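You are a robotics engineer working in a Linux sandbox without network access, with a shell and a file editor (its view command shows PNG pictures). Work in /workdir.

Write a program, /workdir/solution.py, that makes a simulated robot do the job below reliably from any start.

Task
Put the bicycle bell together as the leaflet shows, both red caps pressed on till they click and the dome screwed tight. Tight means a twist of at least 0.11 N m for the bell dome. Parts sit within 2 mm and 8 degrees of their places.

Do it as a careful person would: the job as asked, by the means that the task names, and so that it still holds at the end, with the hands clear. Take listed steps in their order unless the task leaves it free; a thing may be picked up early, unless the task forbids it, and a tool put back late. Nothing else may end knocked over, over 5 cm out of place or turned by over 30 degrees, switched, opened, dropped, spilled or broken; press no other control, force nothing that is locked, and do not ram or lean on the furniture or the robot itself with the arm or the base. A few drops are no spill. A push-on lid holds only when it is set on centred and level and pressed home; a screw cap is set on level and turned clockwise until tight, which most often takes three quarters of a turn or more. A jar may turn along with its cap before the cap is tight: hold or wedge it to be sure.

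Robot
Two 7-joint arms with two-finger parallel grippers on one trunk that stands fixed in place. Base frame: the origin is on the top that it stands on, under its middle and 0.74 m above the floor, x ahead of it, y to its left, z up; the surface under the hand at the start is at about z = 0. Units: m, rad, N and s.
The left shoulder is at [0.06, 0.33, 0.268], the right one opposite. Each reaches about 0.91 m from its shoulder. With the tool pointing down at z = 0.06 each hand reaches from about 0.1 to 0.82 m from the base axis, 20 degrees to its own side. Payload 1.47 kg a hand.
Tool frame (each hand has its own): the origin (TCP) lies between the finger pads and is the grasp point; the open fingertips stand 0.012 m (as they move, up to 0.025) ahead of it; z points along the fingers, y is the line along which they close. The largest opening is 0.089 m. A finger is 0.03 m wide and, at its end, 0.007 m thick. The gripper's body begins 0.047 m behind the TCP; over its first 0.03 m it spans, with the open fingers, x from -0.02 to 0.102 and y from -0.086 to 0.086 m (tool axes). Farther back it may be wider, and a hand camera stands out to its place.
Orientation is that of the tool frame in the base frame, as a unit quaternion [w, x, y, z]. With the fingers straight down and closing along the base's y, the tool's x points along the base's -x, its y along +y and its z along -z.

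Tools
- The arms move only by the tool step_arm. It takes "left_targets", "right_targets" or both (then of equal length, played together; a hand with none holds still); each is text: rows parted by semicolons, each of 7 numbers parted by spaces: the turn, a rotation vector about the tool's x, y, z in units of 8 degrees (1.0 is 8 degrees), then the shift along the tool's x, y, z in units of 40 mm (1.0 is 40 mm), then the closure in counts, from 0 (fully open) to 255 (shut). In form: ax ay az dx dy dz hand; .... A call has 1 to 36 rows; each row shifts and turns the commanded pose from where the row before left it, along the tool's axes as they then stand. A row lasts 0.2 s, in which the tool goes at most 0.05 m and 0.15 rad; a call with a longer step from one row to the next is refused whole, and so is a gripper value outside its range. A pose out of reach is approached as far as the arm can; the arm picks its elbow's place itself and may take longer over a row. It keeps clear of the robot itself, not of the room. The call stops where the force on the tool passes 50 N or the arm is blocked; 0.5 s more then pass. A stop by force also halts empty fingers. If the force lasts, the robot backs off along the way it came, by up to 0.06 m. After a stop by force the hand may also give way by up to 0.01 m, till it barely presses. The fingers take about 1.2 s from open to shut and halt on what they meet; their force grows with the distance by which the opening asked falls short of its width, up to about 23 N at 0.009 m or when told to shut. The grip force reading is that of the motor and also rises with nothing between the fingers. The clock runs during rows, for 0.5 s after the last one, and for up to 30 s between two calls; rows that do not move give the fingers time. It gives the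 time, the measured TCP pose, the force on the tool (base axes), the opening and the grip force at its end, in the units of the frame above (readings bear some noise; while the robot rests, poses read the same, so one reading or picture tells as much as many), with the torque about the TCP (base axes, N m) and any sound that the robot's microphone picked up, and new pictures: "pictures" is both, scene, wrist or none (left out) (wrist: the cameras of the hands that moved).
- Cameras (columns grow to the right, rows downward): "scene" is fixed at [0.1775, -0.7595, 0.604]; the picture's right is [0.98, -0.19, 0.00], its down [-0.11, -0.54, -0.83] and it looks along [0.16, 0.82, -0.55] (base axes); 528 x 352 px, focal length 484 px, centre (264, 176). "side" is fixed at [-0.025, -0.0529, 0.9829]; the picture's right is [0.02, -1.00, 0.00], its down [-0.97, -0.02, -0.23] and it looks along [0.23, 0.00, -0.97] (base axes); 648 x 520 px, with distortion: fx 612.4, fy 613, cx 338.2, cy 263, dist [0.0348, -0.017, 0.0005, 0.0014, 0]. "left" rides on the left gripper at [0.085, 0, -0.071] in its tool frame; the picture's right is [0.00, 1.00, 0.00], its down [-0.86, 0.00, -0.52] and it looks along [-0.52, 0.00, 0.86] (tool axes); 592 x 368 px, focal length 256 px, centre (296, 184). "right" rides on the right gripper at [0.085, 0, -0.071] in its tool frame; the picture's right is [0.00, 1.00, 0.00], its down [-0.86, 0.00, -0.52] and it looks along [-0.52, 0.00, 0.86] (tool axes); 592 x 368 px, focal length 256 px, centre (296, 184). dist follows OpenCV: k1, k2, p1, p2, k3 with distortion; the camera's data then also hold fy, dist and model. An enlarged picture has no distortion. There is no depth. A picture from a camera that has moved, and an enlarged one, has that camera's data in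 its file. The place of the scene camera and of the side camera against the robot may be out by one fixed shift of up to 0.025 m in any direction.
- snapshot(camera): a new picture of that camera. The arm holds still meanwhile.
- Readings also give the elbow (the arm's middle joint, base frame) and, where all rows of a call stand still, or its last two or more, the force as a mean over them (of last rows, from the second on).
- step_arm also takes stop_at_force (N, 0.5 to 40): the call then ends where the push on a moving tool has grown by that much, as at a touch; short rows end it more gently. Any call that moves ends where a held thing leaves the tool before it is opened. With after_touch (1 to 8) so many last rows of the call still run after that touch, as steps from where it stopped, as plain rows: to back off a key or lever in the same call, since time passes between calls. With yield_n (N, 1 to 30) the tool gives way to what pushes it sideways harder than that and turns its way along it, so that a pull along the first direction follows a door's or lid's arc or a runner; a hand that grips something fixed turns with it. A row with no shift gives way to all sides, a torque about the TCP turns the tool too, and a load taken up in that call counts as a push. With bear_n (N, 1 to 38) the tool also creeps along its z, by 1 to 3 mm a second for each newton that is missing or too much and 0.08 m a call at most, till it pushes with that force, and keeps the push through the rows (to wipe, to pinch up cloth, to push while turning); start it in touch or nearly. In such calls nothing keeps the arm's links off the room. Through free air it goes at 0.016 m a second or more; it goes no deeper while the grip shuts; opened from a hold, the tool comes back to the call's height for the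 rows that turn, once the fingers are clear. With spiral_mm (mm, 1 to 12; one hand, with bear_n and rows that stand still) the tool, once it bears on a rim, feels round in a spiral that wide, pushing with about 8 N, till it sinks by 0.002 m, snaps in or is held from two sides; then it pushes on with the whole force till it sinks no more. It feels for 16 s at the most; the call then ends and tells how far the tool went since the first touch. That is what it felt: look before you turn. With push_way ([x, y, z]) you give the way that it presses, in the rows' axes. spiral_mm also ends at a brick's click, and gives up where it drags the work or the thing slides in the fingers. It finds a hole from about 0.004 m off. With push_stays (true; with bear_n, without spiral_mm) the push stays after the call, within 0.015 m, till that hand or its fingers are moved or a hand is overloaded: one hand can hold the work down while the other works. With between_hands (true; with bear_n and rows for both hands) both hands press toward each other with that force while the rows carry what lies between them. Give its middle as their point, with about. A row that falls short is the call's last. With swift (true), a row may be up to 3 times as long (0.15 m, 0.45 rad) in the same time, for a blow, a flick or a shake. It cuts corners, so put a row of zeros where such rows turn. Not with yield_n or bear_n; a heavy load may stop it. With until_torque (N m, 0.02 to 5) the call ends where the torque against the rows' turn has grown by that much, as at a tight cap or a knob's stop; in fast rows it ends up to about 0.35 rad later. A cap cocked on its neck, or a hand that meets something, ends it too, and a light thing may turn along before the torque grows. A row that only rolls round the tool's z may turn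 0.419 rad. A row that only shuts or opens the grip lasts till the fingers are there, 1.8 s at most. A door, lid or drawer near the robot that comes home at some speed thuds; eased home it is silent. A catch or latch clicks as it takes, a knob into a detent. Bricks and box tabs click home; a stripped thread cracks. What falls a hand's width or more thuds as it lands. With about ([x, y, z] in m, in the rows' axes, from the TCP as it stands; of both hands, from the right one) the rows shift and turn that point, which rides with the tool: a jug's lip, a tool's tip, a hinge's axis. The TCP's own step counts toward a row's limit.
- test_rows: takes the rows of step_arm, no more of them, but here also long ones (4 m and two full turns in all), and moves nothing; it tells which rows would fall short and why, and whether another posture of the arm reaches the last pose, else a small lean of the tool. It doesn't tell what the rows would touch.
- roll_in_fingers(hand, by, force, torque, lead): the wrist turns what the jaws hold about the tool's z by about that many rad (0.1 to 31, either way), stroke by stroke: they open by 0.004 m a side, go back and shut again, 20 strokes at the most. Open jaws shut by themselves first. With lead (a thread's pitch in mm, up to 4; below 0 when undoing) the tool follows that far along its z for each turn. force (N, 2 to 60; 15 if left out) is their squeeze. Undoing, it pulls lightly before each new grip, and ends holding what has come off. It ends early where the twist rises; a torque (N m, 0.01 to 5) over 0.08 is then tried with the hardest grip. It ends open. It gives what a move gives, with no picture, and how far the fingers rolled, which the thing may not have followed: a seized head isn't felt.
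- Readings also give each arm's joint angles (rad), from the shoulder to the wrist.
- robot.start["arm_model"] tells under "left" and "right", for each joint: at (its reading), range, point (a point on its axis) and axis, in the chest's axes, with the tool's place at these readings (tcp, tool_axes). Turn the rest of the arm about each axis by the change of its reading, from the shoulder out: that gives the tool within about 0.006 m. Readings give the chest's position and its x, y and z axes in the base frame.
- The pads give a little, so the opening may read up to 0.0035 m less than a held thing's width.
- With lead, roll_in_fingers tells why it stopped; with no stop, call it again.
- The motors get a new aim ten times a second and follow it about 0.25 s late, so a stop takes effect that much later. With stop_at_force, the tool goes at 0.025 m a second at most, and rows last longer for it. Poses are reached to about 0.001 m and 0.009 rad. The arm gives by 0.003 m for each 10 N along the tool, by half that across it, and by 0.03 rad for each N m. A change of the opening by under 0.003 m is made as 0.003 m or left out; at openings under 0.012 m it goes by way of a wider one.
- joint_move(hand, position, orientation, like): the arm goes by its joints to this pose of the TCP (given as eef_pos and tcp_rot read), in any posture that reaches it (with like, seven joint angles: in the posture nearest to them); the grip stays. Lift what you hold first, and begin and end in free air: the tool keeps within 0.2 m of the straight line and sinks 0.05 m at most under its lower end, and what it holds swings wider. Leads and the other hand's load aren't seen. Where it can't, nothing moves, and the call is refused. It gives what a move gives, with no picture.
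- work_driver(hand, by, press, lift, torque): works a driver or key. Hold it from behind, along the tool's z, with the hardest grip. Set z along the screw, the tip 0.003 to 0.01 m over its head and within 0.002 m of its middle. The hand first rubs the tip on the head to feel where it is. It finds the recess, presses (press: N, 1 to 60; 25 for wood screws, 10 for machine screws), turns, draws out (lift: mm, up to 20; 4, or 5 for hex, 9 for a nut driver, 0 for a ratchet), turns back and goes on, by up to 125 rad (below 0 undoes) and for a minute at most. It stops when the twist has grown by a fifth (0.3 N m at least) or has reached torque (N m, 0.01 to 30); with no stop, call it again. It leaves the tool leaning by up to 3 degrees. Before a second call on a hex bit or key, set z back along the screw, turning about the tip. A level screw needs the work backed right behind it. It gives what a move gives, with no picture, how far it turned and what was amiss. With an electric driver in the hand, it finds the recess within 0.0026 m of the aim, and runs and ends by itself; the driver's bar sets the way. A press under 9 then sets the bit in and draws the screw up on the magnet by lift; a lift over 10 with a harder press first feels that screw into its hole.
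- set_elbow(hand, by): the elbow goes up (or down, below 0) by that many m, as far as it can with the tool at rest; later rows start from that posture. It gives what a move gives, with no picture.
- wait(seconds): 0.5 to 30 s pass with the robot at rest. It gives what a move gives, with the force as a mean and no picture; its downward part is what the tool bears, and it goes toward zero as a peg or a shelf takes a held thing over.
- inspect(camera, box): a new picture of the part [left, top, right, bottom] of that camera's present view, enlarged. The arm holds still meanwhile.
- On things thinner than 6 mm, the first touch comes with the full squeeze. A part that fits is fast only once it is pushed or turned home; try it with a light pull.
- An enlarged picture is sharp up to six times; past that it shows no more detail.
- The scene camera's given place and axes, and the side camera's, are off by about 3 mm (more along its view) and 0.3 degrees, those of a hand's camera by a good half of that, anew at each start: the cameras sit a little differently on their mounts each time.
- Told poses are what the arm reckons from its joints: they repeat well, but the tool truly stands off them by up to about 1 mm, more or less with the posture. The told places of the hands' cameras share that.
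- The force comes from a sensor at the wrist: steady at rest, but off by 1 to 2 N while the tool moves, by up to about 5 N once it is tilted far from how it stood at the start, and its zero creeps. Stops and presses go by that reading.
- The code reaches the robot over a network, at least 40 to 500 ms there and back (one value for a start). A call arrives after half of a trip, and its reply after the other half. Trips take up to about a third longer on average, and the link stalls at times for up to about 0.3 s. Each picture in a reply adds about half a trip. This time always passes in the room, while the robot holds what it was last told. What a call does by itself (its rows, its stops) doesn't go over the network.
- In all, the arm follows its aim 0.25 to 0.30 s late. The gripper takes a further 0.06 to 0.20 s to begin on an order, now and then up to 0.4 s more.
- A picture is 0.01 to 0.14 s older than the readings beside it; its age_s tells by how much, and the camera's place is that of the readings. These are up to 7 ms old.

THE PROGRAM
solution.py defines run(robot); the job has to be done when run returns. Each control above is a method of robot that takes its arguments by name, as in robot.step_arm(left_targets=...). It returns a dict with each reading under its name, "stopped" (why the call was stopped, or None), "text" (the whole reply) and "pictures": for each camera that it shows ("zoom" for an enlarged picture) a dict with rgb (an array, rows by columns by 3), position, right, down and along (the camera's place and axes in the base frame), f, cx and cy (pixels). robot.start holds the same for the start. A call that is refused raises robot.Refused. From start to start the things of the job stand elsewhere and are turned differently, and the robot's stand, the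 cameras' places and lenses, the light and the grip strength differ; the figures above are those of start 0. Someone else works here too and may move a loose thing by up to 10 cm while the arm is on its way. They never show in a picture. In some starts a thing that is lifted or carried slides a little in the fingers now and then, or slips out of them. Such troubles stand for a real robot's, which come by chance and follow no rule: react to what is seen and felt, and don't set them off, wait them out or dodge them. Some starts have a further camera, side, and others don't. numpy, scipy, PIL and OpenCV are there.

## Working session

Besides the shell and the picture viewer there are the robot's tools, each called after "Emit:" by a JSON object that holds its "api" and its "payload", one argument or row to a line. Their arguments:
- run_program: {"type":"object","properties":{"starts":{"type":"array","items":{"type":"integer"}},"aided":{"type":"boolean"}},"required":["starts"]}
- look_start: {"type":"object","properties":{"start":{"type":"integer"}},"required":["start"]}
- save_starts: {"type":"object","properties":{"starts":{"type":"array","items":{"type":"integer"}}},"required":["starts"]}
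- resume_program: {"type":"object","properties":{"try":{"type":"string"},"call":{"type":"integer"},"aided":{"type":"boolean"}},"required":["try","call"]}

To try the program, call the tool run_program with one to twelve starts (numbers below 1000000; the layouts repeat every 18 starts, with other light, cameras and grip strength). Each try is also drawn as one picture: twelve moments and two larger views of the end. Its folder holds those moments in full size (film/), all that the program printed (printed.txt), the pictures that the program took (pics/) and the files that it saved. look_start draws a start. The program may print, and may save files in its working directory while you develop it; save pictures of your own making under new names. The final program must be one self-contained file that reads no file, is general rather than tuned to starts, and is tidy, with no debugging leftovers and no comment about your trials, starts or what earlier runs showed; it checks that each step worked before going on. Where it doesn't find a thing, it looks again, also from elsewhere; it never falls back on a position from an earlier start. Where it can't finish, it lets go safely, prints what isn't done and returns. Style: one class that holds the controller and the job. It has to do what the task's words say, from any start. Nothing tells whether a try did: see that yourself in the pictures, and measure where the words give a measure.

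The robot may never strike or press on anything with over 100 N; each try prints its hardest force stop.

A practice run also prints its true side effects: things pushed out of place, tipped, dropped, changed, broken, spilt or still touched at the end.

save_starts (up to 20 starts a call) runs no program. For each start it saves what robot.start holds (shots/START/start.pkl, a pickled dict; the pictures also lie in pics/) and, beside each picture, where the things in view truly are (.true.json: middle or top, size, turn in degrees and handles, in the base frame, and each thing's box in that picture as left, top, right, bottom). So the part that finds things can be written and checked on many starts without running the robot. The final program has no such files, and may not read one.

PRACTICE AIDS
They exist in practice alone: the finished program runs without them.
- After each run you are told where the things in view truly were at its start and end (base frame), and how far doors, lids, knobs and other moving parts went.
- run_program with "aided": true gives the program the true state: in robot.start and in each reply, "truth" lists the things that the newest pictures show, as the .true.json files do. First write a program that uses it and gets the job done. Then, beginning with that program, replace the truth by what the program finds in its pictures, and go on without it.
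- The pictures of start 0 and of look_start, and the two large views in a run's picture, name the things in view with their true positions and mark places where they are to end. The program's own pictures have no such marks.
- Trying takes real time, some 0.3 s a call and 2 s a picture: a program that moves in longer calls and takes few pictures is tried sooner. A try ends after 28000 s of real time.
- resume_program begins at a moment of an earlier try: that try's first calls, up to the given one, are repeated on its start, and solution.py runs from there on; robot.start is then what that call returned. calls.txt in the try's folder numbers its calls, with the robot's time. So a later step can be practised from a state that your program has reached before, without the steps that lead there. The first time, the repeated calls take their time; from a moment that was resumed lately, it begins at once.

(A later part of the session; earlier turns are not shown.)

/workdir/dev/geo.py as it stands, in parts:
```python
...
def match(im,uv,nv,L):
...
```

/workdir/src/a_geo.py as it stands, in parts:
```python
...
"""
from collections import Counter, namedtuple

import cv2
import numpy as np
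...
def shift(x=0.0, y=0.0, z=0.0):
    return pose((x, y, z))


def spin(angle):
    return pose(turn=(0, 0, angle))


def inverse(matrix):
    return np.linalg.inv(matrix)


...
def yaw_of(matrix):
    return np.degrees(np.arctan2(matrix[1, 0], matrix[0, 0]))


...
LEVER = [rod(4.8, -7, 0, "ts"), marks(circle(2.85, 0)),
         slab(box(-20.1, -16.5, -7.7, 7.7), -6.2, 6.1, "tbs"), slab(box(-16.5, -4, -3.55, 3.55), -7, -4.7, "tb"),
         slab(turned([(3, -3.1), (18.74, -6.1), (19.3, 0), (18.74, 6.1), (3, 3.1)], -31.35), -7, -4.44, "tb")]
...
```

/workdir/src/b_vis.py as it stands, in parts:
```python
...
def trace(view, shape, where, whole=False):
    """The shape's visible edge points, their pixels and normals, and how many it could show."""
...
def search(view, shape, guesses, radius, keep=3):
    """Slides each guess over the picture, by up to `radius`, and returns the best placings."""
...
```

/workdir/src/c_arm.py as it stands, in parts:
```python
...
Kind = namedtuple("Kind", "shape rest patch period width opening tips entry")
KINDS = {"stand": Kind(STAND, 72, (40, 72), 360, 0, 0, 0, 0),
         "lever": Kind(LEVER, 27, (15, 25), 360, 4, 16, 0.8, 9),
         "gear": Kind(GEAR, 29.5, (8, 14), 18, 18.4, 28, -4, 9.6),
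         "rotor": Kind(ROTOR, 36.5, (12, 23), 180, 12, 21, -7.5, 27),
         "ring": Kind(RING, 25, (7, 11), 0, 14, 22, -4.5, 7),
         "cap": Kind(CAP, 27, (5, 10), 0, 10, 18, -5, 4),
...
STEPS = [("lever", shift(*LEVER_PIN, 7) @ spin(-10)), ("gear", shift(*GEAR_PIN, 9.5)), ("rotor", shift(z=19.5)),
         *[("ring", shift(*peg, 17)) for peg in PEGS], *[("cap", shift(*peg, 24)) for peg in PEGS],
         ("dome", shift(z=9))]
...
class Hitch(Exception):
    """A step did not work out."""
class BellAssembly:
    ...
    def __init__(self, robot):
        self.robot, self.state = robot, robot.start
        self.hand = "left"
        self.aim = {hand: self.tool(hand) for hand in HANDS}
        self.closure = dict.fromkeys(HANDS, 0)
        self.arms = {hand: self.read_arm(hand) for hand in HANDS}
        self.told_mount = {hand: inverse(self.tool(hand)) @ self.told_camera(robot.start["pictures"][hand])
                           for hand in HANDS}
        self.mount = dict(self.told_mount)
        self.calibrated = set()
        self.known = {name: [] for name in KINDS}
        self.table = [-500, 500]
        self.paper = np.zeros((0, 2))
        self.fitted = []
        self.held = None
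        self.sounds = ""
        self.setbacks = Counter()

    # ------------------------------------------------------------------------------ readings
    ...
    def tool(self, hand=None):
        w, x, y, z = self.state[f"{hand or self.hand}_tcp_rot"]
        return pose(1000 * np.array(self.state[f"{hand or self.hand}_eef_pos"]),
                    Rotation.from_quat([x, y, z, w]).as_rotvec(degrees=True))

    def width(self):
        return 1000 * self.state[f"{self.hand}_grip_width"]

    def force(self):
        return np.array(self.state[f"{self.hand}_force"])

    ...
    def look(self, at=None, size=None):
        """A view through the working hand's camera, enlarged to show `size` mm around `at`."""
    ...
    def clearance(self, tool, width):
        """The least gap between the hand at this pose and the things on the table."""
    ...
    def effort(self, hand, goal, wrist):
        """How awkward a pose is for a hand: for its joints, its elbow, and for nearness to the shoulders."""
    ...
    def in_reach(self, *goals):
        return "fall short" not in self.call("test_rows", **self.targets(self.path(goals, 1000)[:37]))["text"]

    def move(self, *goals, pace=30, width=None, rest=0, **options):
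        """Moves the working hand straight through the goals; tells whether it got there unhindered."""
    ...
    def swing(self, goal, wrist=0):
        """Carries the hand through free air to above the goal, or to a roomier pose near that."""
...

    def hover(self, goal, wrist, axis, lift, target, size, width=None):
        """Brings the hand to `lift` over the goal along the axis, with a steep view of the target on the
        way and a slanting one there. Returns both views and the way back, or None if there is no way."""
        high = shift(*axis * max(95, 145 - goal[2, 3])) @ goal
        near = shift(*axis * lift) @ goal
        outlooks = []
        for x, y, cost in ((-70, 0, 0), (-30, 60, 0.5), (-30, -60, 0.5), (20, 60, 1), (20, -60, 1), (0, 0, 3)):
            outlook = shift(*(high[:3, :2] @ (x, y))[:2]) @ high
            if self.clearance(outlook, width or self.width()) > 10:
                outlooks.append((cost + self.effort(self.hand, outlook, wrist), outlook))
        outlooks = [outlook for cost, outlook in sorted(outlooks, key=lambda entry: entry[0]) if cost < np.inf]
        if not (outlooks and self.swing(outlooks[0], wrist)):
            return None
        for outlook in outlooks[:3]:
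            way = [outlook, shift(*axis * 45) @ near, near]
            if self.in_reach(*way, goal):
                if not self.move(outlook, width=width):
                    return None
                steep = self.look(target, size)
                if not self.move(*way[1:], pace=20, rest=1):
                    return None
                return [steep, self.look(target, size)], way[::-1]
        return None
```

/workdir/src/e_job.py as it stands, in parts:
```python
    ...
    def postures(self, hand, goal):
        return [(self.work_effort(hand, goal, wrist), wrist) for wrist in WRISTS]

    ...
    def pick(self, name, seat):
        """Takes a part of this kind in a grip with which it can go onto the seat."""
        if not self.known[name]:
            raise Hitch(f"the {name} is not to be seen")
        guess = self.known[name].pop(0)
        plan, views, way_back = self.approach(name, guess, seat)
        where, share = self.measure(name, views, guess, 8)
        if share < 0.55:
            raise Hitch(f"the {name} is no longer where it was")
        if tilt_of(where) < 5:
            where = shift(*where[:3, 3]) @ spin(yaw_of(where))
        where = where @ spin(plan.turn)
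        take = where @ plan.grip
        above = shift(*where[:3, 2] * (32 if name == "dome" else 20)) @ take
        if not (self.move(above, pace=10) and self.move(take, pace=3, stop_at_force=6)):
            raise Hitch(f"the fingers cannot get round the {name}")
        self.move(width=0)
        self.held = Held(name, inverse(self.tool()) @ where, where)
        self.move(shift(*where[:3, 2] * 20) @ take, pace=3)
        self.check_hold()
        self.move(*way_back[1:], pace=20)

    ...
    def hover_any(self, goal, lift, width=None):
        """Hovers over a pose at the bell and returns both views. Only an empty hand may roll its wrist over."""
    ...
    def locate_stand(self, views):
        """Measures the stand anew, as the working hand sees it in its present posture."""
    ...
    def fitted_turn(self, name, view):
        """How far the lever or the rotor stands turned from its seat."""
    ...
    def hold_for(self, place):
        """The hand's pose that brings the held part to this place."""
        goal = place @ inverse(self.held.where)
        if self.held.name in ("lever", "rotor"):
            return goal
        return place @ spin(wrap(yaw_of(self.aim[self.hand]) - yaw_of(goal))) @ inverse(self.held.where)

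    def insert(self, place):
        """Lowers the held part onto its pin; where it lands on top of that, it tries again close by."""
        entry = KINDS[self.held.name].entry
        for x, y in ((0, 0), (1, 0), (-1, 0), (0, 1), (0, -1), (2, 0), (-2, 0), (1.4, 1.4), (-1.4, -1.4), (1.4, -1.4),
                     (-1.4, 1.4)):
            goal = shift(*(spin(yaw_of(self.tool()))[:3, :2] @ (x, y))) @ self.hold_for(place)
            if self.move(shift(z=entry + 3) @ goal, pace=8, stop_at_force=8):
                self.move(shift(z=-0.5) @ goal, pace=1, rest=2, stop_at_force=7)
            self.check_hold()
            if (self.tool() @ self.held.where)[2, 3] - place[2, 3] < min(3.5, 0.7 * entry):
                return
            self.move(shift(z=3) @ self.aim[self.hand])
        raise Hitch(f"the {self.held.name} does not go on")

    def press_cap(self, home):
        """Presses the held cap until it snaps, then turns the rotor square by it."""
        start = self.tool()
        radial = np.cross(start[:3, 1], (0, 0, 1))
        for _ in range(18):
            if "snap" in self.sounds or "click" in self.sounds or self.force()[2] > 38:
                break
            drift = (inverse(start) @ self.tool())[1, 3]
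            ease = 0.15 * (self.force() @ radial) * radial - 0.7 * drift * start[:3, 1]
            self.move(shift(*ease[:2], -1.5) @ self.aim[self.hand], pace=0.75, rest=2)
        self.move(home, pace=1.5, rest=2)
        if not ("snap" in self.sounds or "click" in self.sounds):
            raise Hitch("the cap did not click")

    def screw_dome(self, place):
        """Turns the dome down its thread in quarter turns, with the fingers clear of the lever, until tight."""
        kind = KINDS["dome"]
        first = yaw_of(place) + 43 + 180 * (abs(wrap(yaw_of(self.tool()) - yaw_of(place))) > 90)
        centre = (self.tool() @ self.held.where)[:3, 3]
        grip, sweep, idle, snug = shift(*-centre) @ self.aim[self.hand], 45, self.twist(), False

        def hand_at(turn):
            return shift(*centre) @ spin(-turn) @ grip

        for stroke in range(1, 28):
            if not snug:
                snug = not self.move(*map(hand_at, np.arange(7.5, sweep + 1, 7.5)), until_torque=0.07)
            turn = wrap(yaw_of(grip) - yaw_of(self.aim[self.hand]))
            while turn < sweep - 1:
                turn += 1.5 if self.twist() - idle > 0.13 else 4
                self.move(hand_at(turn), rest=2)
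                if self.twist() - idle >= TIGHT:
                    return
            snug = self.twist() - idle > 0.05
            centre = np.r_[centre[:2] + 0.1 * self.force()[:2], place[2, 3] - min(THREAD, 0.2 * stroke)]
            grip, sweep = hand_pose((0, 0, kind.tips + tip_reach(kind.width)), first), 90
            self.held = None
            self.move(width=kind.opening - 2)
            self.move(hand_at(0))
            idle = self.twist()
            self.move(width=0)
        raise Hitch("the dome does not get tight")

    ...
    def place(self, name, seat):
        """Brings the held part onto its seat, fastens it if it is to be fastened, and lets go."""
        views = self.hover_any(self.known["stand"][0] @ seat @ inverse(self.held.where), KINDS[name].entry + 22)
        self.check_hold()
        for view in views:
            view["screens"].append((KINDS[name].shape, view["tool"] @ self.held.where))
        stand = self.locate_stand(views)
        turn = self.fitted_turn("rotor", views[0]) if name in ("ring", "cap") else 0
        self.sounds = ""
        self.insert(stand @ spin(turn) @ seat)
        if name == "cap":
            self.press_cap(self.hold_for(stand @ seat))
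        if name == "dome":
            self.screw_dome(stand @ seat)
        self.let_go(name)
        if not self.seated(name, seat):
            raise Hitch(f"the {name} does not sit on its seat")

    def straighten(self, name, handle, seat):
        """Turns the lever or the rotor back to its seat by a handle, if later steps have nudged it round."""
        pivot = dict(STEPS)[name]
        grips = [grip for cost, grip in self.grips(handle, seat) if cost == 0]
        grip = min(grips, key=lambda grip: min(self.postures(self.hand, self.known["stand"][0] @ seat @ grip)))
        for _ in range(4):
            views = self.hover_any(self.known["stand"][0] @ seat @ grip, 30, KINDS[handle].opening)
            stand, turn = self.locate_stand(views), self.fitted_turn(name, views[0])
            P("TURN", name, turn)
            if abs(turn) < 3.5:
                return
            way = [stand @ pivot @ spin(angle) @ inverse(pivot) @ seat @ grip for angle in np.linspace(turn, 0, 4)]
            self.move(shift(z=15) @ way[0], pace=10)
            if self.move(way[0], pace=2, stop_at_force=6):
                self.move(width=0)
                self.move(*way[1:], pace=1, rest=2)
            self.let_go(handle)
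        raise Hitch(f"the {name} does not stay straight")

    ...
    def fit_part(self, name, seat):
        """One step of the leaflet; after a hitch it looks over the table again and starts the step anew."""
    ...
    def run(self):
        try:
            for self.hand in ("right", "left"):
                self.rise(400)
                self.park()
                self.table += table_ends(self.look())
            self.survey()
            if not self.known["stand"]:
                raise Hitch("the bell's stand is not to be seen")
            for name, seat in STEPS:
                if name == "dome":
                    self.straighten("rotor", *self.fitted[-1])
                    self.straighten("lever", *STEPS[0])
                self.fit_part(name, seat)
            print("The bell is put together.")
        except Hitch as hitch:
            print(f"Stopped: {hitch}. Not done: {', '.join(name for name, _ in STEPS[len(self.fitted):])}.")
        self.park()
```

View /workdir/v/a.png

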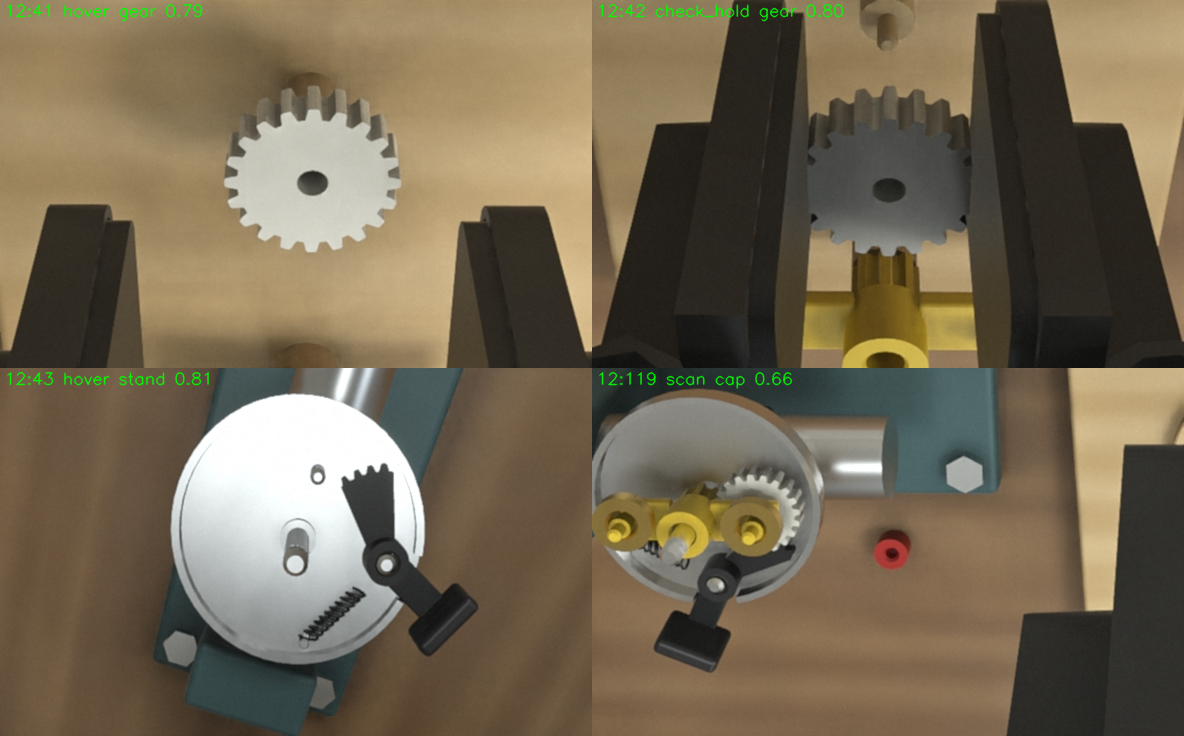

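```bash
cd /workdir; python3 - <<'EOF'
s=open('src/c_arm.py').read()
old=s[s.index("    def hover(self"):]
new='''    def outlooks(self, high, near, target, wrist, width):
        """Poses round `high` that show the target clear of the fingers and from another angle than `near`."""
        def ray(tool):
            way = target - (tool @ self.mount[self.hand])[:3, 3]
            return way / np.linalg.norm(way)

        found = []
        for x, y in product((-70, -45, -20, 20), (0, 60, -60)):
            outlook = shift(*(spin(yaw_of(high))[:3, :2] @ (x, y))) @ high
            _, down, along = ray(outlook) @ (outlook @ self.mount[self.hand])[:3, :3]
            parallax = np.degrees(np.arccos(min(1, ray(outlook) @ ray(near))))
            if -0.56 < down / along < 0.1 * bool(y) and self.clearance(outlook, width) > 10:
                found.append((max(0, 28 - parallax) / 6 + abs(y) / 120 + self.effort(self.hand, outlook, wrist), outlook))
        return [outlook for cost, outlook in sorted(found, key=lambda entry: entry[0]) if cost < np.inf]

    def hover(self, goal, wrist, axis, lift, target, size, width=None):
        """Brings the hand to `lift` over the goal along the axis, with one view of the target from high up
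        and another from there. Returns both views and the way back, or None if there is no way."""
        high = shift(*axis * max(95, 145 - goal[2, 3])) @ goal
        near = shift(*axis * lift) @ goal
        outlooks = self.outlooks(high, near, target, wrist, width or self.width())
        if not (outlooks and self.swing(outlooks[0], wrist)):
            return None
        for outlook in outlooks[:3]:
            way = [outlook, shift(*axis * 45) @ near, near]
            if self.in_reach(*way, goal):
                if not self.move(outlook, width=width):
                    return None
                first = self.look(target, size)
                if not self.move(*way[1:], pace=20, rest=1):
                    return None
                return [first, self.look(target, size)], way[::-1]
        return None

'''
s=s.replace(old,new)
s=s.replace('"lever": Kind(LEVER, 27, (15, 25), 360, 4, 16, 0.8, 9)','"lever": Kind(LEVER, 27, (15, 25), 360, 4, 16, 1.2, 9)')
open('src/c_arm.py','w').write(s)
s=open('src/a_geo.py').read()
s=s.replace("from collections import Counter, namedtuple\n","from collections import Counter, namedtuple\nfrom itertools import product\n")
open('src/a_geo.py','w').write(s)

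s=open('src/e_job.py').read()
s=s.replace('''        if not (self.move(above, pace=10) and self.move(take, pace=3, stop_at_force=6)):
            raise Hitch(f"the fingers cannot get round the {name}")
''','''        if not (self.move(above, pace=10) and self.move(take, pace=3, stop_at_force=6)):
            if np.linalg.norm((self.tool() - take)[:3, 3]) > 2.5:
                raise Hitch(f"the fingers cannot get round the {name}")
            self.move(shift(z=0.7) @ self.aim[self.hand])
''')
s=s.replace('''        for x, y in ((0, 0), (1, 0), (-1, 0), (0, 1), (0, -1), (2, 0), (-2, 0), (1.4, 1.4), (-1.4, -1.4), (1.4, -1.4),
                     (-1.4, 1.4)):
            goal = shift(*(spin(yaw_of(self.tool()))[:3, :2] @ (x, y))) @ self.hold_for(place)
''','''        nearby = sorted(product(np.arange(-2, 3) * 0.9, repeat=2), key=lambda xy: np.hypot(xy[0], 1.6 * xy[1]))
        for offset in nearby[:17]:
            goal = shift(*(spin(yaw_of(self.tool()))[:3, :2] @ offset)) @ self.hold_for(place)
''')
old=s[s.index("    def press_cap("):s.index("    def screw_dome(")]
new='''    def upright_grip(self, name, seat):
        """The upright grip on a fitted part that suits the working hand best."""
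        grips = [grip for cost, grip in self.grips(name, seat) if cost == 0]
        return min(grips, key=lambda grip: min(self.postures(self.hand, self.known["stand"][0] @ seat @ grip)))

    def clicked(self):
        return "snap" in self.sounds or "click" in self.sounds

    def press_cap(self, seat):
        """Presses on top of a cap with shut fingers, keeping them from wandering, until it clicks."""
        push = seat @ shift(z=-KINDS["cap"].tips) @ self.upright_grip("cap", seat)
        for limit in (38, 42, 45):
            if self.clicked():
                return
            views = self.hover_any(self.known["stand"][0] @ push, 25, 0)
            start = self.locate_stand(views) @ spin(self.fitted_turn("rotor", views[0])) @ push
            radial = np.cross(start[:3, 1], (0, 0, 1))
            self.move(shift(z=3) @ start, pace=8, stop_at_force=8)
            self.move(start, pace=1, rest=2)
            while not self.clicked() and self.force()[2] < limit and start[2, 3] - self.aim[self.hand][2, 3] < 22:
                drift = (inverse(start) @ self.tool())[1, 3]
                ease = 0.15 * (self.force() @ radial) * radial - 0.7 * drift * start[:3, 1]
                if not self.move(shift(*ease[:2], -1.5) @ self.aim[self.hand], pace=0.75, rest=2):
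                    break
            self.move(start, shift(z=6) @ start, pace=1.5)
        if not self.clicked():
            raise Hitch("the cap does not click")

'''
s=s.replace(old,new)
s=s.replace('''        self.held = None
        self.move(width=KINDS[name].opening)
''','''        self.held = None
        self.move(shift(z=1.0 * (name != "dome")) @ self.aim[self.hand])
        self.move(width=KINDS[name].opening)
''')
s=s.replace('''        if name == "cap":
            self.press_cap(self.hold_for(stand @ seat))
''','')
s=s.replace('''        pivot = dict(STEPS)[name]
        grips = [grip for cost, grip in self.grips(handle, seat) if cost == 0]
        grip = min(grips, key=lambda grip: min(self.postures(self.hand, self.known["stand"][0] @ seat @ grip)))
''','''        pivot, grip = dict(STEPS)[name], self.upright_grip(handle, seat)
''')
s=s.replace('''                self.fit_part(name, seat)
            print''','''                self.fit_part(name, seat)
                if name == "cap":
                    self.press_cap(seat)
            print''')
open('src/e_job.py','w').write(s)
EOF
dev/mk2.sh dev/dbg.py; python3 -c "import solution"; rm -f trace.txt
```

```text
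(no output)
```

Emit:
{"api": "run_program", "payload": {
  "starts": [0,4,9,10,12,13,14,3]
}}

```text
start 0: the program ran to its end; ended at 619 s after 395 calls; force stops 0; side effects: none; picture: runs/026_start0/film.png
truly, at the start (base frame, m): thumb lever middle [0.3, 0.122, 0.027], turned -97.0 degrees; white gear middle [0.239, 0.132, 0.025], turned -97.0 degrees; yellow striker rotor middle [0.192, 0.138, 0.029], turned -97.0 degrees; brass striker ring middle [0.2, -0.179, 0.024], turned -95.0 degrees; brass striker ring middle [0.195, -0.231, 0.024], turned -95.0 degrees; red peg cap middle [0.154, -0.175, 0.024], turned -95.0 degrees; red peg cap middle [0.149, -0.227, 0.024], turned -95.0 degrees; bell dome middle [0.102, -0.016, 0.015], turned 172.0 degrees; rusty sprocket middle [0.293, -0.372, 0.026], turned -90.0 degrees; bell leaflet middle [0.499, -0.132, 0.133], turned -88.0 degrees; black sprocket middle [0.217, -0.336, 0.026], turned -90.0 degrees; red knurled ring middle [0.293, -0.452, 0.026], turned -90.0 degrees; gold sprocket middle [0.217, -0.412, 0.026], turned -90.0 degrees; sprocket board middle [0.255, -0.412, 0.014], turned -90.0 degrees; dome board middle [0.214, -0.207, 0.013], turned -95.0 degrees; gear board middle [0.251, 0.13, 0.014], turned -97.0 degrees
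truly, at the end (base frame, m): thumb lever middle [0.213, -0.064, 0.079], turned -89.0 degrees; white gear middle [0.235, -0.074, 0.077], turned -162.0 degrees; yellow striker rotor middle [0.235, -0.06, 0.084], turned -90.0 degrees; brass striker ring middle [0.235, -0.043, 0.087], turned 1.0 degrees; brass striker ring middle [0.235, -0.074, 0.087], turned -125.0 degrees; red peg cap middle [0.235, -0.044, 0.093], turned 169.0 degrees; red peg cap middle [0.235, -0.075, 0.093], turned -50.0 degrees; bell dome middle [0.235, -0.06, 0.094], turned 58.0 degrees
The bell is put together.

start 4: the program ran to its end; ended at 583 s after 403 calls; force stops 0; side effects: none; picture: runs/026_start4/film.png
truly, at the start (base frame, m): thumb lever middle [0.237, 0.082, 0.027], turned -94.0 degrees; white gear middle [0.176, 0.089, 0.025], turned -94.0 degrees; yellow striker rotor middle [0.128, 0.092, 0.029], turned -94.0 degrees; brass striker ring middle [0.163, -0.169, 0.024], turned -92.0 degrees; brass striker ring middle [0.161, -0.221, 0.024], turned -92.0 degrees; red peg cap middle [0.117, -0.168, 0.024], turned -92.0 degrees; red peg cap middle [0.115, -0.22, 0.024], turned -92.0 degrees; bell dome middle [0.254, -0.249, 0.022], turned -96.0 degrees; bell leaflet middle [0.506, 0.015, 0.133], turned -92.0 degrees; cassette leaflet middle [0.504, -0.62, 0.133], turned -90.0 degrees; rusty sprocket middle [0.293, -0.372, 0.026], turned -90.0 degrees; red knurled ring middle [0.293, -0.452, 0.026], turned -90.0 degrees; sprocket board middle [0.255, -0.412, 0.014], turned -90.0 degrees; gold sprocket middle [0.217, -0.412, 0.026], turned -90.0 degrees; black sprocket middle [0.217, -0.336, 0.026], turned -90.0 degrees; gear board middle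 [0.188, 0.088, 0.014], turned -94.0 degrees
truly, at the end (base frame, m): thumb lever middle [0.212, -0.064, 0.079], turned -90.0 degrees; white gear middle [0.235, -0.074, 0.077], turned -162.0 degrees; yellow striker rotor middle [0.235, -0.06, 0.084], turned -88.0 degrees; brass striker ring middle [0.234, -0.044, 0.087], turned 7.0 degrees; brass striker ring middle [0.236, -0.076, 0.087], turned -160.0 degrees; red peg cap middle [0.234, -0.044, 0.093], turned -139.0 degrees; red peg cap middle [0.236, -0.075, 0.093], turned -68.0 degrees; bell dome middle [0.235, -0.06, 0.094], turned 7.0 degrees
The bell is put together.

start 9: the program ran to its end; ended at 565 s after 401 calls; force stops 0; side effects: none; picture: runs/026_start9/film.png
truly, at the start (base frame, m): thumb lever middle [0.267, 0.194, 0.027], turned -108.0 degrees; white gear middle [0.21, 0.214, 0.025], turned -108.0 degrees; yellow striker rotor middle [0.164, 0.229, 0.029], turned -108.0 degrees; brass striker ring middle [0.224, -0.082, 0.024], turned -86.0 degrees; brass striker ring middle [0.228, -0.134, 0.024], turned -86.0 degrees; red peg cap middle [0.179, -0.085, 0.024], turned -86.0 degrees; red peg cap middle [0.182, -0.137, 0.024], turned -86.0 degrees; bell dome middle [0.308, 0.013, 0.015], turned -158.0 degrees; bell leaflet middle [0.51, 0.048, 0.133], turned -79.0 degrees; gear board middle [0.221, 0.211, 0.014], turned -108.0 degrees; dome board middle [0.242, -0.106, 0.013], turned -86.0 degrees; rusty sprocket middle [0.293, -0.272, 0.026], turned -90.0 degrees; black sprocket middle [0.217, -0.236, 0.026], turned -90.0 degrees
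truly, at the end (base frame, m): thumb lever middle [0.212, 0.036, 0.079], turned -92.0 degrees; white gear middle [0.235, 0.026, 0.077], turned -179.0 degrees; yellow striker rotor middle [0.235, 0.04, 0.084], turned 89.0 degrees; brass striker ring middle [0.235, 0.056, 0.087], turned -37.0 degrees; brass striker ring middle [0.235, 0.025, 0.087], turned -134.0 degrees; red peg cap middle [0.235, 0.056, 0.093], turned -14.0 degrees; red peg cap middle [0.235, 0.025, 0.093], turned -113.0 degrees; bell dome middle [0.235, 0.04, 0.094], turned 17.0 degrees
The bell is put together.

start 10: the program ran to its end; ended at 719 s after 419 calls; force stops 0; side effects: none; picture: runs/026_start10/film.png
truly, at the start (base frame, m): thumb lever middle [0.25, 0.61, 0.027], turned -78.0 degrees; white gear middle [0.19, 0.599, 0.025], turned -78.0 degrees; yellow striker rotor middle [0.143, 0.59, 0.029], turned -78.0 degrees; brass striker ring middle [0.28, 0.309, 0.024], turned -84.0 degrees; brass striker ring middle [0.286, 0.258, 0.024], turned -84.0 degrees; red peg cap middle [0.235, 0.304, 0.024], turned -84.0 degrees; red peg cap middle [0.24, 0.253, 0.024], turned -84.0 degrees; bell dome middle [0.358, 0.358, 0.021], turned -138.0 degrees; bell leaflet middle [0.545, 0.425, 0.133], turned -83.0 degrees; red knurled ring middle [0.293, 0.048, 0.026], turned -90.0 degrees; rusty sprocket middle [0.293, 0.128, 0.026], turned -90.0 degrees; cassette leaflet middle [0.504, -0.12, 0.133], turned -90.0 degrees; gold sprocket middle [0.217, 0.088, 0.026], turned -90.0 degrees; sprocket board middle [0.255, 0.088, 0.014], turned -90.0 degrees; black sprocket middle [0.217, 0.164, 0.026], turned -90.0 degrees; dome board middle [0.299, 0.285, 0.013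], turned -84.0 degrees
truly, at the end (base frame, m): thumb lever middle [0.212, 0.436, 0.079], turned -90.0 degrees; white gear middle [0.235, 0.426, 0.077], turned -162.0 degrees; yellow striker rotor middle [0.235, 0.44, 0.084], turned -91.0 degrees; brass striker ring middle [0.235, 0.424, 0.087], turned -125.0 degrees; brass striker ring middle [0.235, 0.455, 0.087], turned 19.0 degrees; red peg cap middle [0.235, 0.455, 0.093], turned -33.0 degrees; red peg cap middle [0.235, 0.424, 0.093], turned -55.0 degrees; bell dome middle [0.235, 0.44, 0.094], turned -147.0 degrees
The bell is put together.

start 12: the program ran to its end; ended at 590 s after 422 calls; force stops 0; side effects: none; picture: runs/026_start12/film.png
truly, at the start (base frame, m): thumb lever middle [0.329, 0.104, 0.027], turned -89.0 degrees; white gear middle [0.267, 0.105, 0.025], turned -89.0 degrees; yellow striker rotor middle [0.219, 0.104, 0.029], turned -89.0 degrees; brass striker ring middle [0.151, -0.173, 0.024], turned -87.0 degrees; brass striker ring middle [0.154, -0.225, 0.024], turned -87.0 degrees; red peg cap middle [0.105, -0.175, 0.024], turned -87.0 degrees; red peg cap middle [0.108, -0.227, 0.024], turned -87.0 degrees; bell dome middle [0.32, -0.176, 0.015], turned -96.0 degrees; rusty sprocket middle [0.293, -0.372, 0.026], turned -90.0 degrees; bell leaflet middle [0.542, -0.099, 0.133], turned -90.0 degrees; black sprocket middle [0.217, -0.336, 0.026], turned -90.0 degrees; red knurled ring middle [0.293, -0.452, 0.026], turned -90.0 degrees; gold sprocket middle [0.217, -0.412, 0.026], turned -90.0 degrees; sprocket board middle [0.255, -0.412, 0.014], turned -90.0 degrees; new silver sprocket middle [0.217, -0.488, 0.026], turned -90.0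 degrees; dome board middle [0.168, -0.198, 0.013], turned -87.0 degrees
truly, at the end (base frame, m): thumb lever middle [0.212, -0.064, 0.079], turned -89.0 degrees; white gear middle [0.235, -0.074, 0.077], turned 177.0 degrees; yellow striker rotor middle [0.235, -0.06, 0.084], turned -91.0 degrees; brass striker ring middle [0.236, -0.045, 0.087], turned 9.0 degrees; brass striker ring middle [0.235, -0.075, 0.087], turned 163.0 degrees; red peg cap middle [0.235, -0.076, 0.093], turned -59.0 degrees; red peg cap middle [0.235, -0.045, 0.093], turned 133.0 degrees; bell dome middle [0.235, -0.06, 0.094], turned -114.0 degrees
The bell is put together.

start 13: the program ran to its end; ended at 701 s after 436 calls; force stops 0; side effects: none; picture: runs/026_start13/film.png
truly, at the start (base frame, m): thumb lever middle [0.293, 0.657, 0.027], turned -71.0 degrees; white gear middle [0.234, 0.639, 0.025], turned -71.0 degrees; yellow striker rotor middle [0.188, 0.624, 0.029], turned -71.0 degrees; brass striker ring middle [0.27, 0.359, 0.024], turned -84.0 degrees; brass striker ring middle [0.276, 0.307, 0.024], turned -84.0 degrees; red peg cap middle [0.224, 0.354, 0.024], turned -84.0 degrees; red peg cap middle [0.23, 0.302, 0.024], turned -84.0 degrees; bell dome middle [0.13, 0.455, 0.015], turned -179.0 degrees; cassette leaflet middle [0.504, -0.07, 0.133], turned -90.0 degrees; red knurled ring middle [0.293, 0.098, 0.026], turned -90.0 degrees; rusty sprocket middle [0.293, 0.178, 0.026], turned -90.0 degrees; new silver sprocket middle [0.217, 0.062, 0.026], turned -90.0 degrees; sprocket board middle [0.255, 0.138, 0.014], turned -90.0 degrees; gold sprocket middle [0.217, 0.138, 0.026], turned -90.0 degrees; black sprocket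 middle [0.217, 0.214, 0.026], turned -90.0 degrees; gear board middle [0.245, 0.643, 0.014], turned -71.0 degrees
truly, at the end (base frame, m): thumb lever middle [0.212, 0.486, 0.079], turned -91.0 degrees; white gear middle [0.235, 0.476, 0.077], turned 179.0 degrees; yellow striker rotor middle [0.235, 0.49, 0.084], turned -90.0 degrees; brass striker ring middle [0.236, 0.475, 0.087], turned -129.0 degrees; brass striker ring middle [0.235, 0.506, 0.087], turned -15.0 degrees; red peg cap middle [0.235, 0.506, 0.093], turned -60.0 degrees; red peg cap middle [0.235, 0.475, 0.093], turned -115.0 degrees; bell dome middle [0.235, 0.49, 0.094], turned -59.0 degrees
The bell is put together.

start 14: the program ran to its end; ended at 593 s after 404 calls; force stops 0; side effects: none; picture: runs/026_start14/film.png
truly, at the start (base frame, m): thumb lever middle [0.238, 0.603, 0.027], turned -121.0 degrees; white gear middle [0.186, 0.636, 0.025], turned -121.0 degrees; yellow striker rotor middle [0.145, 0.66, 0.029], turned -121.0 degrees; brass striker ring middle [0.267, 0.331, 0.024], turned -75.0 degrees; brass striker ring middle [0.281, 0.281, 0.024], turned -75.0 degrees; red peg cap middle [0.223, 0.319, 0.024], turned -75.0 degrees; red peg cap middle [0.236, 0.269, 0.024], turned -75.0 degrees; bell dome middle [0.144, 0.46, 0.015], turned 98.0 degrees; cassette leaflet middle [0.504, -0.12, 0.133], turned -90.0 degrees; red knurled ring middle [0.293, 0.048, 0.026], turned -90.0 degrees; rusty sprocket middle [0.293, 0.128, 0.026], turned -90.0 degrees; new silver sprocket middle [0.217, 0.012, 0.026], turned -90.0 degrees; gold sprocket middle [0.217, 0.088, 0.026], turned -90.0 degrees; sprocket board middle [0.255, 0.088, 0.014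], turned -90.0 degrees; black sprocket middle [0.217, 0.164, 0.026], turned -90.0 degrees; gear board middle [0.196, 0.63, 0.014], turned -121.0 degrees
truly, at the end (base frame, m): thumb lever middle [0.212, 0.436, 0.079], turned -91.0 degrees; white gear middle [0.235, 0.426, 0.077], turned -161.0 degrees; yellow striker rotor middle [0.235, 0.44, 0.084], turned -87.0 degrees; brass striker ring middle [0.236, 0.426, 0.087], turned -123.0 degrees; brass striker ring middle [0.234, 0.456, 0.087], turned 21.0 degrees; red peg cap middle [0.234, 0.456, 0.093], turned -25.0 degrees; red peg cap middle [0.236, 0.425, 0.093], turned -99.0 degrees; bell dome middle [0.235, 0.44, 0.094], turned 8.0 degrees
The bell is put together.

start 3: the program ran to its end; ended at 629 s after 448 calls; force stops 0; side effects: none; picture: runs/026_start3/film.png
truly, at the start (base frame, m): thumb lever middle [0.272, 0.092, 0.027], turned -114.0 degrees; white gear middle [0.217, 0.119, 0.025], turned -114.0 degrees; yellow striker rotor middle [0.173, 0.139, 0.029], turned -114.0 degrees; brass striker ring middle [0.254, -0.167, 0.024], turned -83.0 degrees; brass striker ring middle [0.26, -0.219, 0.024], turned -83.0 degrees; red peg cap middle [0.208, -0.173, 0.024], turned -83.0 degrees; red peg cap middle [0.215, -0.225, 0.024], turned -83.0 degrees; bell dome middle [0.105, -0.103, 0.015], turned 58.0 degrees; bell leaflet middle [0.529, -0.141, 0.133], turned -102.0 degrees; dome board middle [0.273, -0.191, 0.013], turned -83.0 degrees; gear board middle [0.228, 0.114, 0.014], turned -114.0 degrees; rusty sprocket middle [0.293, -0.372, 0.026], turned -90.0 degrees; black sprocket middle [0.217, -0.336, 0.026], turned -90.0 degrees; gold sprocket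 middle [0.217, -0.412, 0.026], turned -90.0 degrees; red knurled ring middle [0.293, -0.452, 0.026], turned -90.0 degrees; sprocket board middle [0.255, -0.412, 0.014], turned -90.0 degrees
truly, at the end (base frame, m): thumb lever middle [0.212, -0.064, 0.079], turned -90.0 degrees; white gear middle [0.235, -0.074, 0.077], turned -177.0 degrees; yellow striker rotor middle [0.235, -0.06, 0.084], turned -89.0 degrees; brass striker ring middle [0.235, -0.046, 0.087], turned 15.0 degrees; brass striker ring middle [0.235, -0.076, 0.087], turned -127.0 degrees; red peg cap middle [0.235, -0.045, 0.093], turned -77.0 degrees; red peg cap middle [0.235, -0.076, 0.093], turned -34.0 degrees; bell dome middle [0.235, -0.06, 0.094], turned -104.0 degrees
Hitch: the dome is no longer where it was.
The bell is put together.
```

```bash
cd /workdir; rm -rf src_v2; cp -r src src_v2; cat > dev/summ.py <<'EOF'
import sys,glob,re
for f in sorted(glob.glob(f'/workdir/runs/{int(sys.argv[1]):03d}_start*/trace.txt')):
    L=open(f).read().split('\n'); out=[]; cur=None; minq=(9,'')
    for i,l in enumerate(L):
        if l.startswith('== place'): cur=[l.split()[2],0]; out.append(cur)
        if l.startswith('== pick') or l.startswith('SEATED'): cur=None
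        if cur and l.startswith('   fit '): cur[1]+=1
    snaps=[re.search(r'F \[(.*?)\]',l).group(1).split()[2] for l in L if 'heard: snap' in l and 'F [' in l]
    other=[l[l.index('heard'):][:30] for l in L if 'heard' in l and 'snap' not in l]
    k=[i for i,l in enumerate(L) if l.startswith('SEATED dome')]
    tz=[re.search(r'Tz (\S+)',l).group(1) for l in L[k[0]-9:k[0]-4] if 'Tz' in l] if k else ''
    qs={}
    for l in L:
        m=re.match(r'   (cross_sight|fit) (\w+) .* q (\S+)',l)
        if m and m.group(2)!='fingers': qs[m.group(2)]=min(qs.get(m.group(2),9),float(m.group(3)))
    sq=[(l.split()[1],l.split()[-1]) for l in L if l.startswith('SEATED') and float(l.split()[-1])<.68]
    print(f.split('/')[-2][4:],'tries',[n-1 for _,n in out],'snap',snaps,other,'Tz',tz,'\n    minq',{k:v for k,v in qs.items() if v<.66},'seat',sq,'turn',[round(float(l.split()[-1])) for l in L if l.startswith('TURN')],'refused',sum('refused' in l for l in L),'noreach',sum('no reach' in l for l in L),'press',[l[l.index('hardest'):][:60] for l in L if 'hardest' in l][:2],[l[6:] for l in L if l.startswith('HITCH')])
EOF
python3 dev/summ.py 26; awk '/== place dome/{c=1} c==1' runs/026_start0/trace.txt | cut -c1-170 | (head -22; echo ...; tail -22)
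```

```text
start0 tries [1, 5, 1, 1, 1, 1, 1, 1] snap ['-13.8', '-9.'] [] Tz ['-0.08', '0.13', '0.13', '0.18', '0.20'] 
    minq {'stand': 0.62, 'gear': 0.26, 'dome': 0.57} seat [] turn [0, 2] refused 3 noreach 0 press [] []
start10 tries [1, 5, 1, 1, 1, 1, 1, 1] snap ['-7.3', '-8.1'] [] Tz ['0.13', '0.14', '0.15', '0.15', '0.16'] 
    minq {'stand': 0.59, 'gear': 0.29} seat [] turn [-6, -1, 0] refused 10 noreach 0 press [] []
start12 tries [1, 5, 1, 1, 1, 1, 1, 1] snap ['-17.6', '-9.8'] [] Tz ['0.15', '0.16', '0.17', '0.17', '0.19'] 
    minq {'stand': 0.58, 'gear': 0.29, 'ring': 0.25} seat [('lever', '0.65')] turn [-6, -1, 1] refused 0 noreach 0 press [] []
start13 tries [1, 5, 1, 1, 1, 1, 1, 1] snap ['-7.8', '-12.1'] [] Tz ['0.10', '-0.15', '0.04', '0.05', '0.69'] 
    minq {'gear': 0.28} seat [] turn [1, -1] refused 0 noreach 0 press [] []
start14 tries [1, 5, 1, 1, 1, 1, 1, 1] snap ['-9.4', '-11.5'] [] Tz ['0.12', '0.15', '0.16', '0.16', '0.18'] 
    minq {'stand': 0.61, 'gear': 0.26} seat [] turn [3, 0] refused 0 noreach 0 press [] []
start3 tries [2, 8, 2, 1, 1, 1, 1, 1] snap ['-14.5', '-11.4'] [] Tz ['0.10', '0.13', '0.14', '0.16', '0.18'] 
    minq {'stand': 0.61, 'gear': 0.26, 'ring': 0.38, 'cap': 0.33, 'dome': 0.15} seat [] turn [-5, 5, 5, 1, 0] refused 0 noreach 0 press [] ['the dome is no longer where it was']
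start4 tries [2, 5, 2, 1, 1, 1, 1, 1] snap ['-14.9', '-12.5'] [] Tz ['0.11', '0.16', '0.17', '0.19', '0.21'] 
    minq {'stand': 0.6, 'gear': 0.26} seat [] turn [2, 0] refused 10 noreach 0 press [] []
start9 tries [2, 5, 1, 1, 1, 1, 1, 1] snap ['-13.3', '-13.5'] [] Tz ['-0.06', '0.11', '0.13', '0.17', '0.18'] 
    minq {'stand': 0.62, 'gear': 0.25, 'dome': 0.61} seat [] turn [-1, -2] refused 0 noreach 0 press [] []
== place dome [  13.31    0.15   27.91   19.62 -149.03   -5.66]
420 move r [170.   10.8 190. ] -46 err [-0.1  0.  -0.3] F [-0.2  0.   0.1] Tz 0.01 w 56.5  
426 swing r [236.2   2.2 206. ] -165 err [-0.3  0.2 -0.3] F [ 0.1 -0.   0.2] Tz 0.01 w 56.5 [  29  -38   44  155    2   36 -126]  
427 move r [236.2   2.2 206. ] -165 err [-0.3  0.1 -0.3] F [-0.3  0.1  0.4] Tz 0.00 w 56.5  
430 move r [232.3 -60.9 157. ] -165 err [0.1 0.1 0.3] F [-0.1  0.2  0.6] Tz 0.00 w 56.5  
   fit dome v[88] at [234.58 -59.94 126.88] yaw -0.2 tilt 1.8 q 0.90 d [ 0.07 -0.02  0.35 -0.1  -1.77 -0.  ]
   cross_sight stand v[86, 87] at [234.53 -60.24  71.82] yaw -0.0 tilt 0.1 q 0.84 d [ 0.04 -0.26  0.63 -0.1   0.02  0.01]
432 move r [233.5 -61.1 138.1] -165 err [-0.1  0.1  0.3] F [-0.6 -0.1  0.6] Tz 0.03 w 56.5  
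438 move r [233.5 -61.1 110.6] -165 err [-0.7  0.6 -0.5] F [-0.8  0.5 -0.1] Tz 0.00 w 56.5 [  31  -36   45  173    3   17 -125] FAIL  stopped in row 29 (right hand): touc
   fit dome v[89] at [235.52 -59.92  80.6 ] yaw 0.1 tilt 0.3 q 0.77 d [ 0.2   0.04 -0.37 -0.01  0.25  0.  ]
441 move r [232.8 -59.6 111.4] 150 err [-0.4  0.2  0.1] F [-3.6  3.5  1.1] Tz 0.00 w 56.2  
442 move r [232.8 -59.5 111.4] 150 err [-0.4  0.1  0.1] F [-0.4  0.6 -0.4] Tz -0.02 w 65.5  
445 move r [235.5 -59.5 104.7] -137 err [-0.2  0.4 -0.2] F [-0.3  0.3  0.1] Tz 0.02 w 65.5  
447 move r [235.5 -59.5 104.7] -137 err [-0.4  0.5 -0.5] F [-0.3  0.4 -0.4] Tz 0.02 w 56.9  
452 move r [235.5 -59.5 104.7] 133 err [-0.5 -0.8 -0.7] F [-3.3 -5.1 -2.9] Tz 0.05 w 56.9  
453 move r [235.5 -59.5 104.7] 133 err [-0.5 -0.8 -0.7] F [-0.1  0.6 -0.4] Tz 0.03 w 65.5  
456 move r [235.4 -60.1 104.5] -137 err [-0.5  0.2  0.2] F [-0.5  0.4  0.2] Tz 0.04 w 65.5  
459 move r [235.3 -60.  104.5] -137 err [-0.6  0.6 -0.2] F [-0.3  0.2 -0.1] Tz 0.02 w 56.9  
462 move r [235.4 -60.1 104.5] 133 err [-0.1 -0.5  0. ] F [-1.5 -1.9 -1.5] Tz 0.03 w 56.9  
463 move r [235.3 -60.  104.5] 133 err [ 0.4  0.3 -0.3] F [ 0.4 -0.1  0.3] Tz 0.03 w 65.9  
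466 move r [235.3 -60.3 104.3] -137 err [-0.3  0.4 -0.3] F [-0.4  0.3 -0.3] Tz 0.03 w 65.9  
468 move r [235.4 -60.3 104.3] -137 err [-0.4  0.8 -0.5] F [-0.5  0.4 -0.5] Tz 0.03 w 56.9  
...
578 move r [235.  -60.4 102.1] -137 err [-0.7  0.3  0. ] F [-0.6  0.4 -0.1] Tz 0.01 w 65.9  
580 move r [235.  -60.4 102.1] -137 err [-0.5  0.5  0. ] F [-0.7  0.2 -0.2] Tz 0.00 w 56.9  
585 move r [235.  -60.4 102.1] 133 err [0.2 0.2 0.1] F [ 0.4  0.1 -0.2] Tz -0.01 w 56.9  
586 move r [235.  -60.4 102.1] 133 err [0.2 0.1 0.2] F [0.2 0.3 0.1] Tz 0.00 w 65.5  
589 move r [234.9 -60.4 101.9] -137 err [-0.3  0.2 -0.2] F [-0.3  0.3  0.1] Tz 0.01 w 65.5  
591 move r [234.9 -60.3 101.9] -137 err [-0.2  0.5 -0.3] F [-0.3  0.2 -0.2] Tz 0.00 w 56.9  
596 move r [234.9 -60.4 101.9] 133 err [ 0.3  0.1 -0.1] F [0.1 0.5 0.1] Tz 0.01 w 56.9  
597 move r [234.9 -60.3 101.9] 133 err [0.3 0.  0. ] F [-0.   0.8  0.2] Tz 0.01 w 65.5  
600 move r [235.  -60.3 101.7] -137 err [-0.4 -0.1 -0.3] F [-0.5  0.4  0.1] Tz 0.02 w 65.5  
602 move r [234.9 -60.3 101.7] -137 err [-0.2  0.5 -0.3] F [-0.2  0.5 -0.3] Tz 0.02 w 56.9  
604 move r [235.  -60.3 101.7] 133 err [ 0.3  0.2 -0.3] F [ 0.   0.7 -0.2] Tz -0.08 w 56.9 [  32  -18   27  157   12   40 -149] FAIL  stopped in row 5 (right hand): the t
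605 move r [235.  -60.3 101.7] -168 err [-0.   0.4 -0.3] F [-0.6 -0.  -0.2] Tz 0.13 w 56.9  
607 move r [235.  -60.3 101.7] -172 err [ 0.   0.3 -0.3] F [-0.6  0.1  0.2] Tz 0.13 w 56.9  
608 move r [235.  -60.3 101.7] -176 err [ 0.1  0.3 -0.3] F [-0.4 -0.   0.2] Tz 0.18 w 56.9  
609 move r [235.  -60.3 101.7] -177 err [ 0.1  0.3 -0.3] F [-0.7 -0.1  0.2] Tz 0.20 w 56.5  
610 move r [234.9 -60.3 101.7] -177 err [ 0.1  0.3 -0.3] F [-0.6 -0.2  0.1] Tz 0.19 w 56.5  
612 move r [234.9 -60.3 101.7] -177 err [ 0.1  0.3 -0.3] F [-0.5  0.1  0.3] Tz 0.01 w 67.7  
614 move r [234.9 -60.3 147.7] -177 err [ 0.2  0.1 -0.2] F [-0.2  0.3  0.4] Tz 0.01 w 67.7  
   sight dome v[90] at [234.92 -60.29  77.34] yaw -0.0 tilt 0.6 q 0.83 d [ 0.06 -0.14  0.04 -0.44 -0.43  0.  ]
SEATED dome [ 0.06 -0.14  0.04 -0.44 -0.43  0.  ] 0.83
615 move r [234.9 -60.3 190. ] -177 err [ 0.3  0.1 -0.5] F [-0.2  0.1 -0.1] Tz 0.01 w 67.7  
619 swing r [ 300. -370.  520.] 0 err [ 0.2  0.3 -0. ] F [ 0.2 -0.1  0. ] Tz 0.02 w 67.7 [ -9 -31   0  95   0 116  -9]  
```

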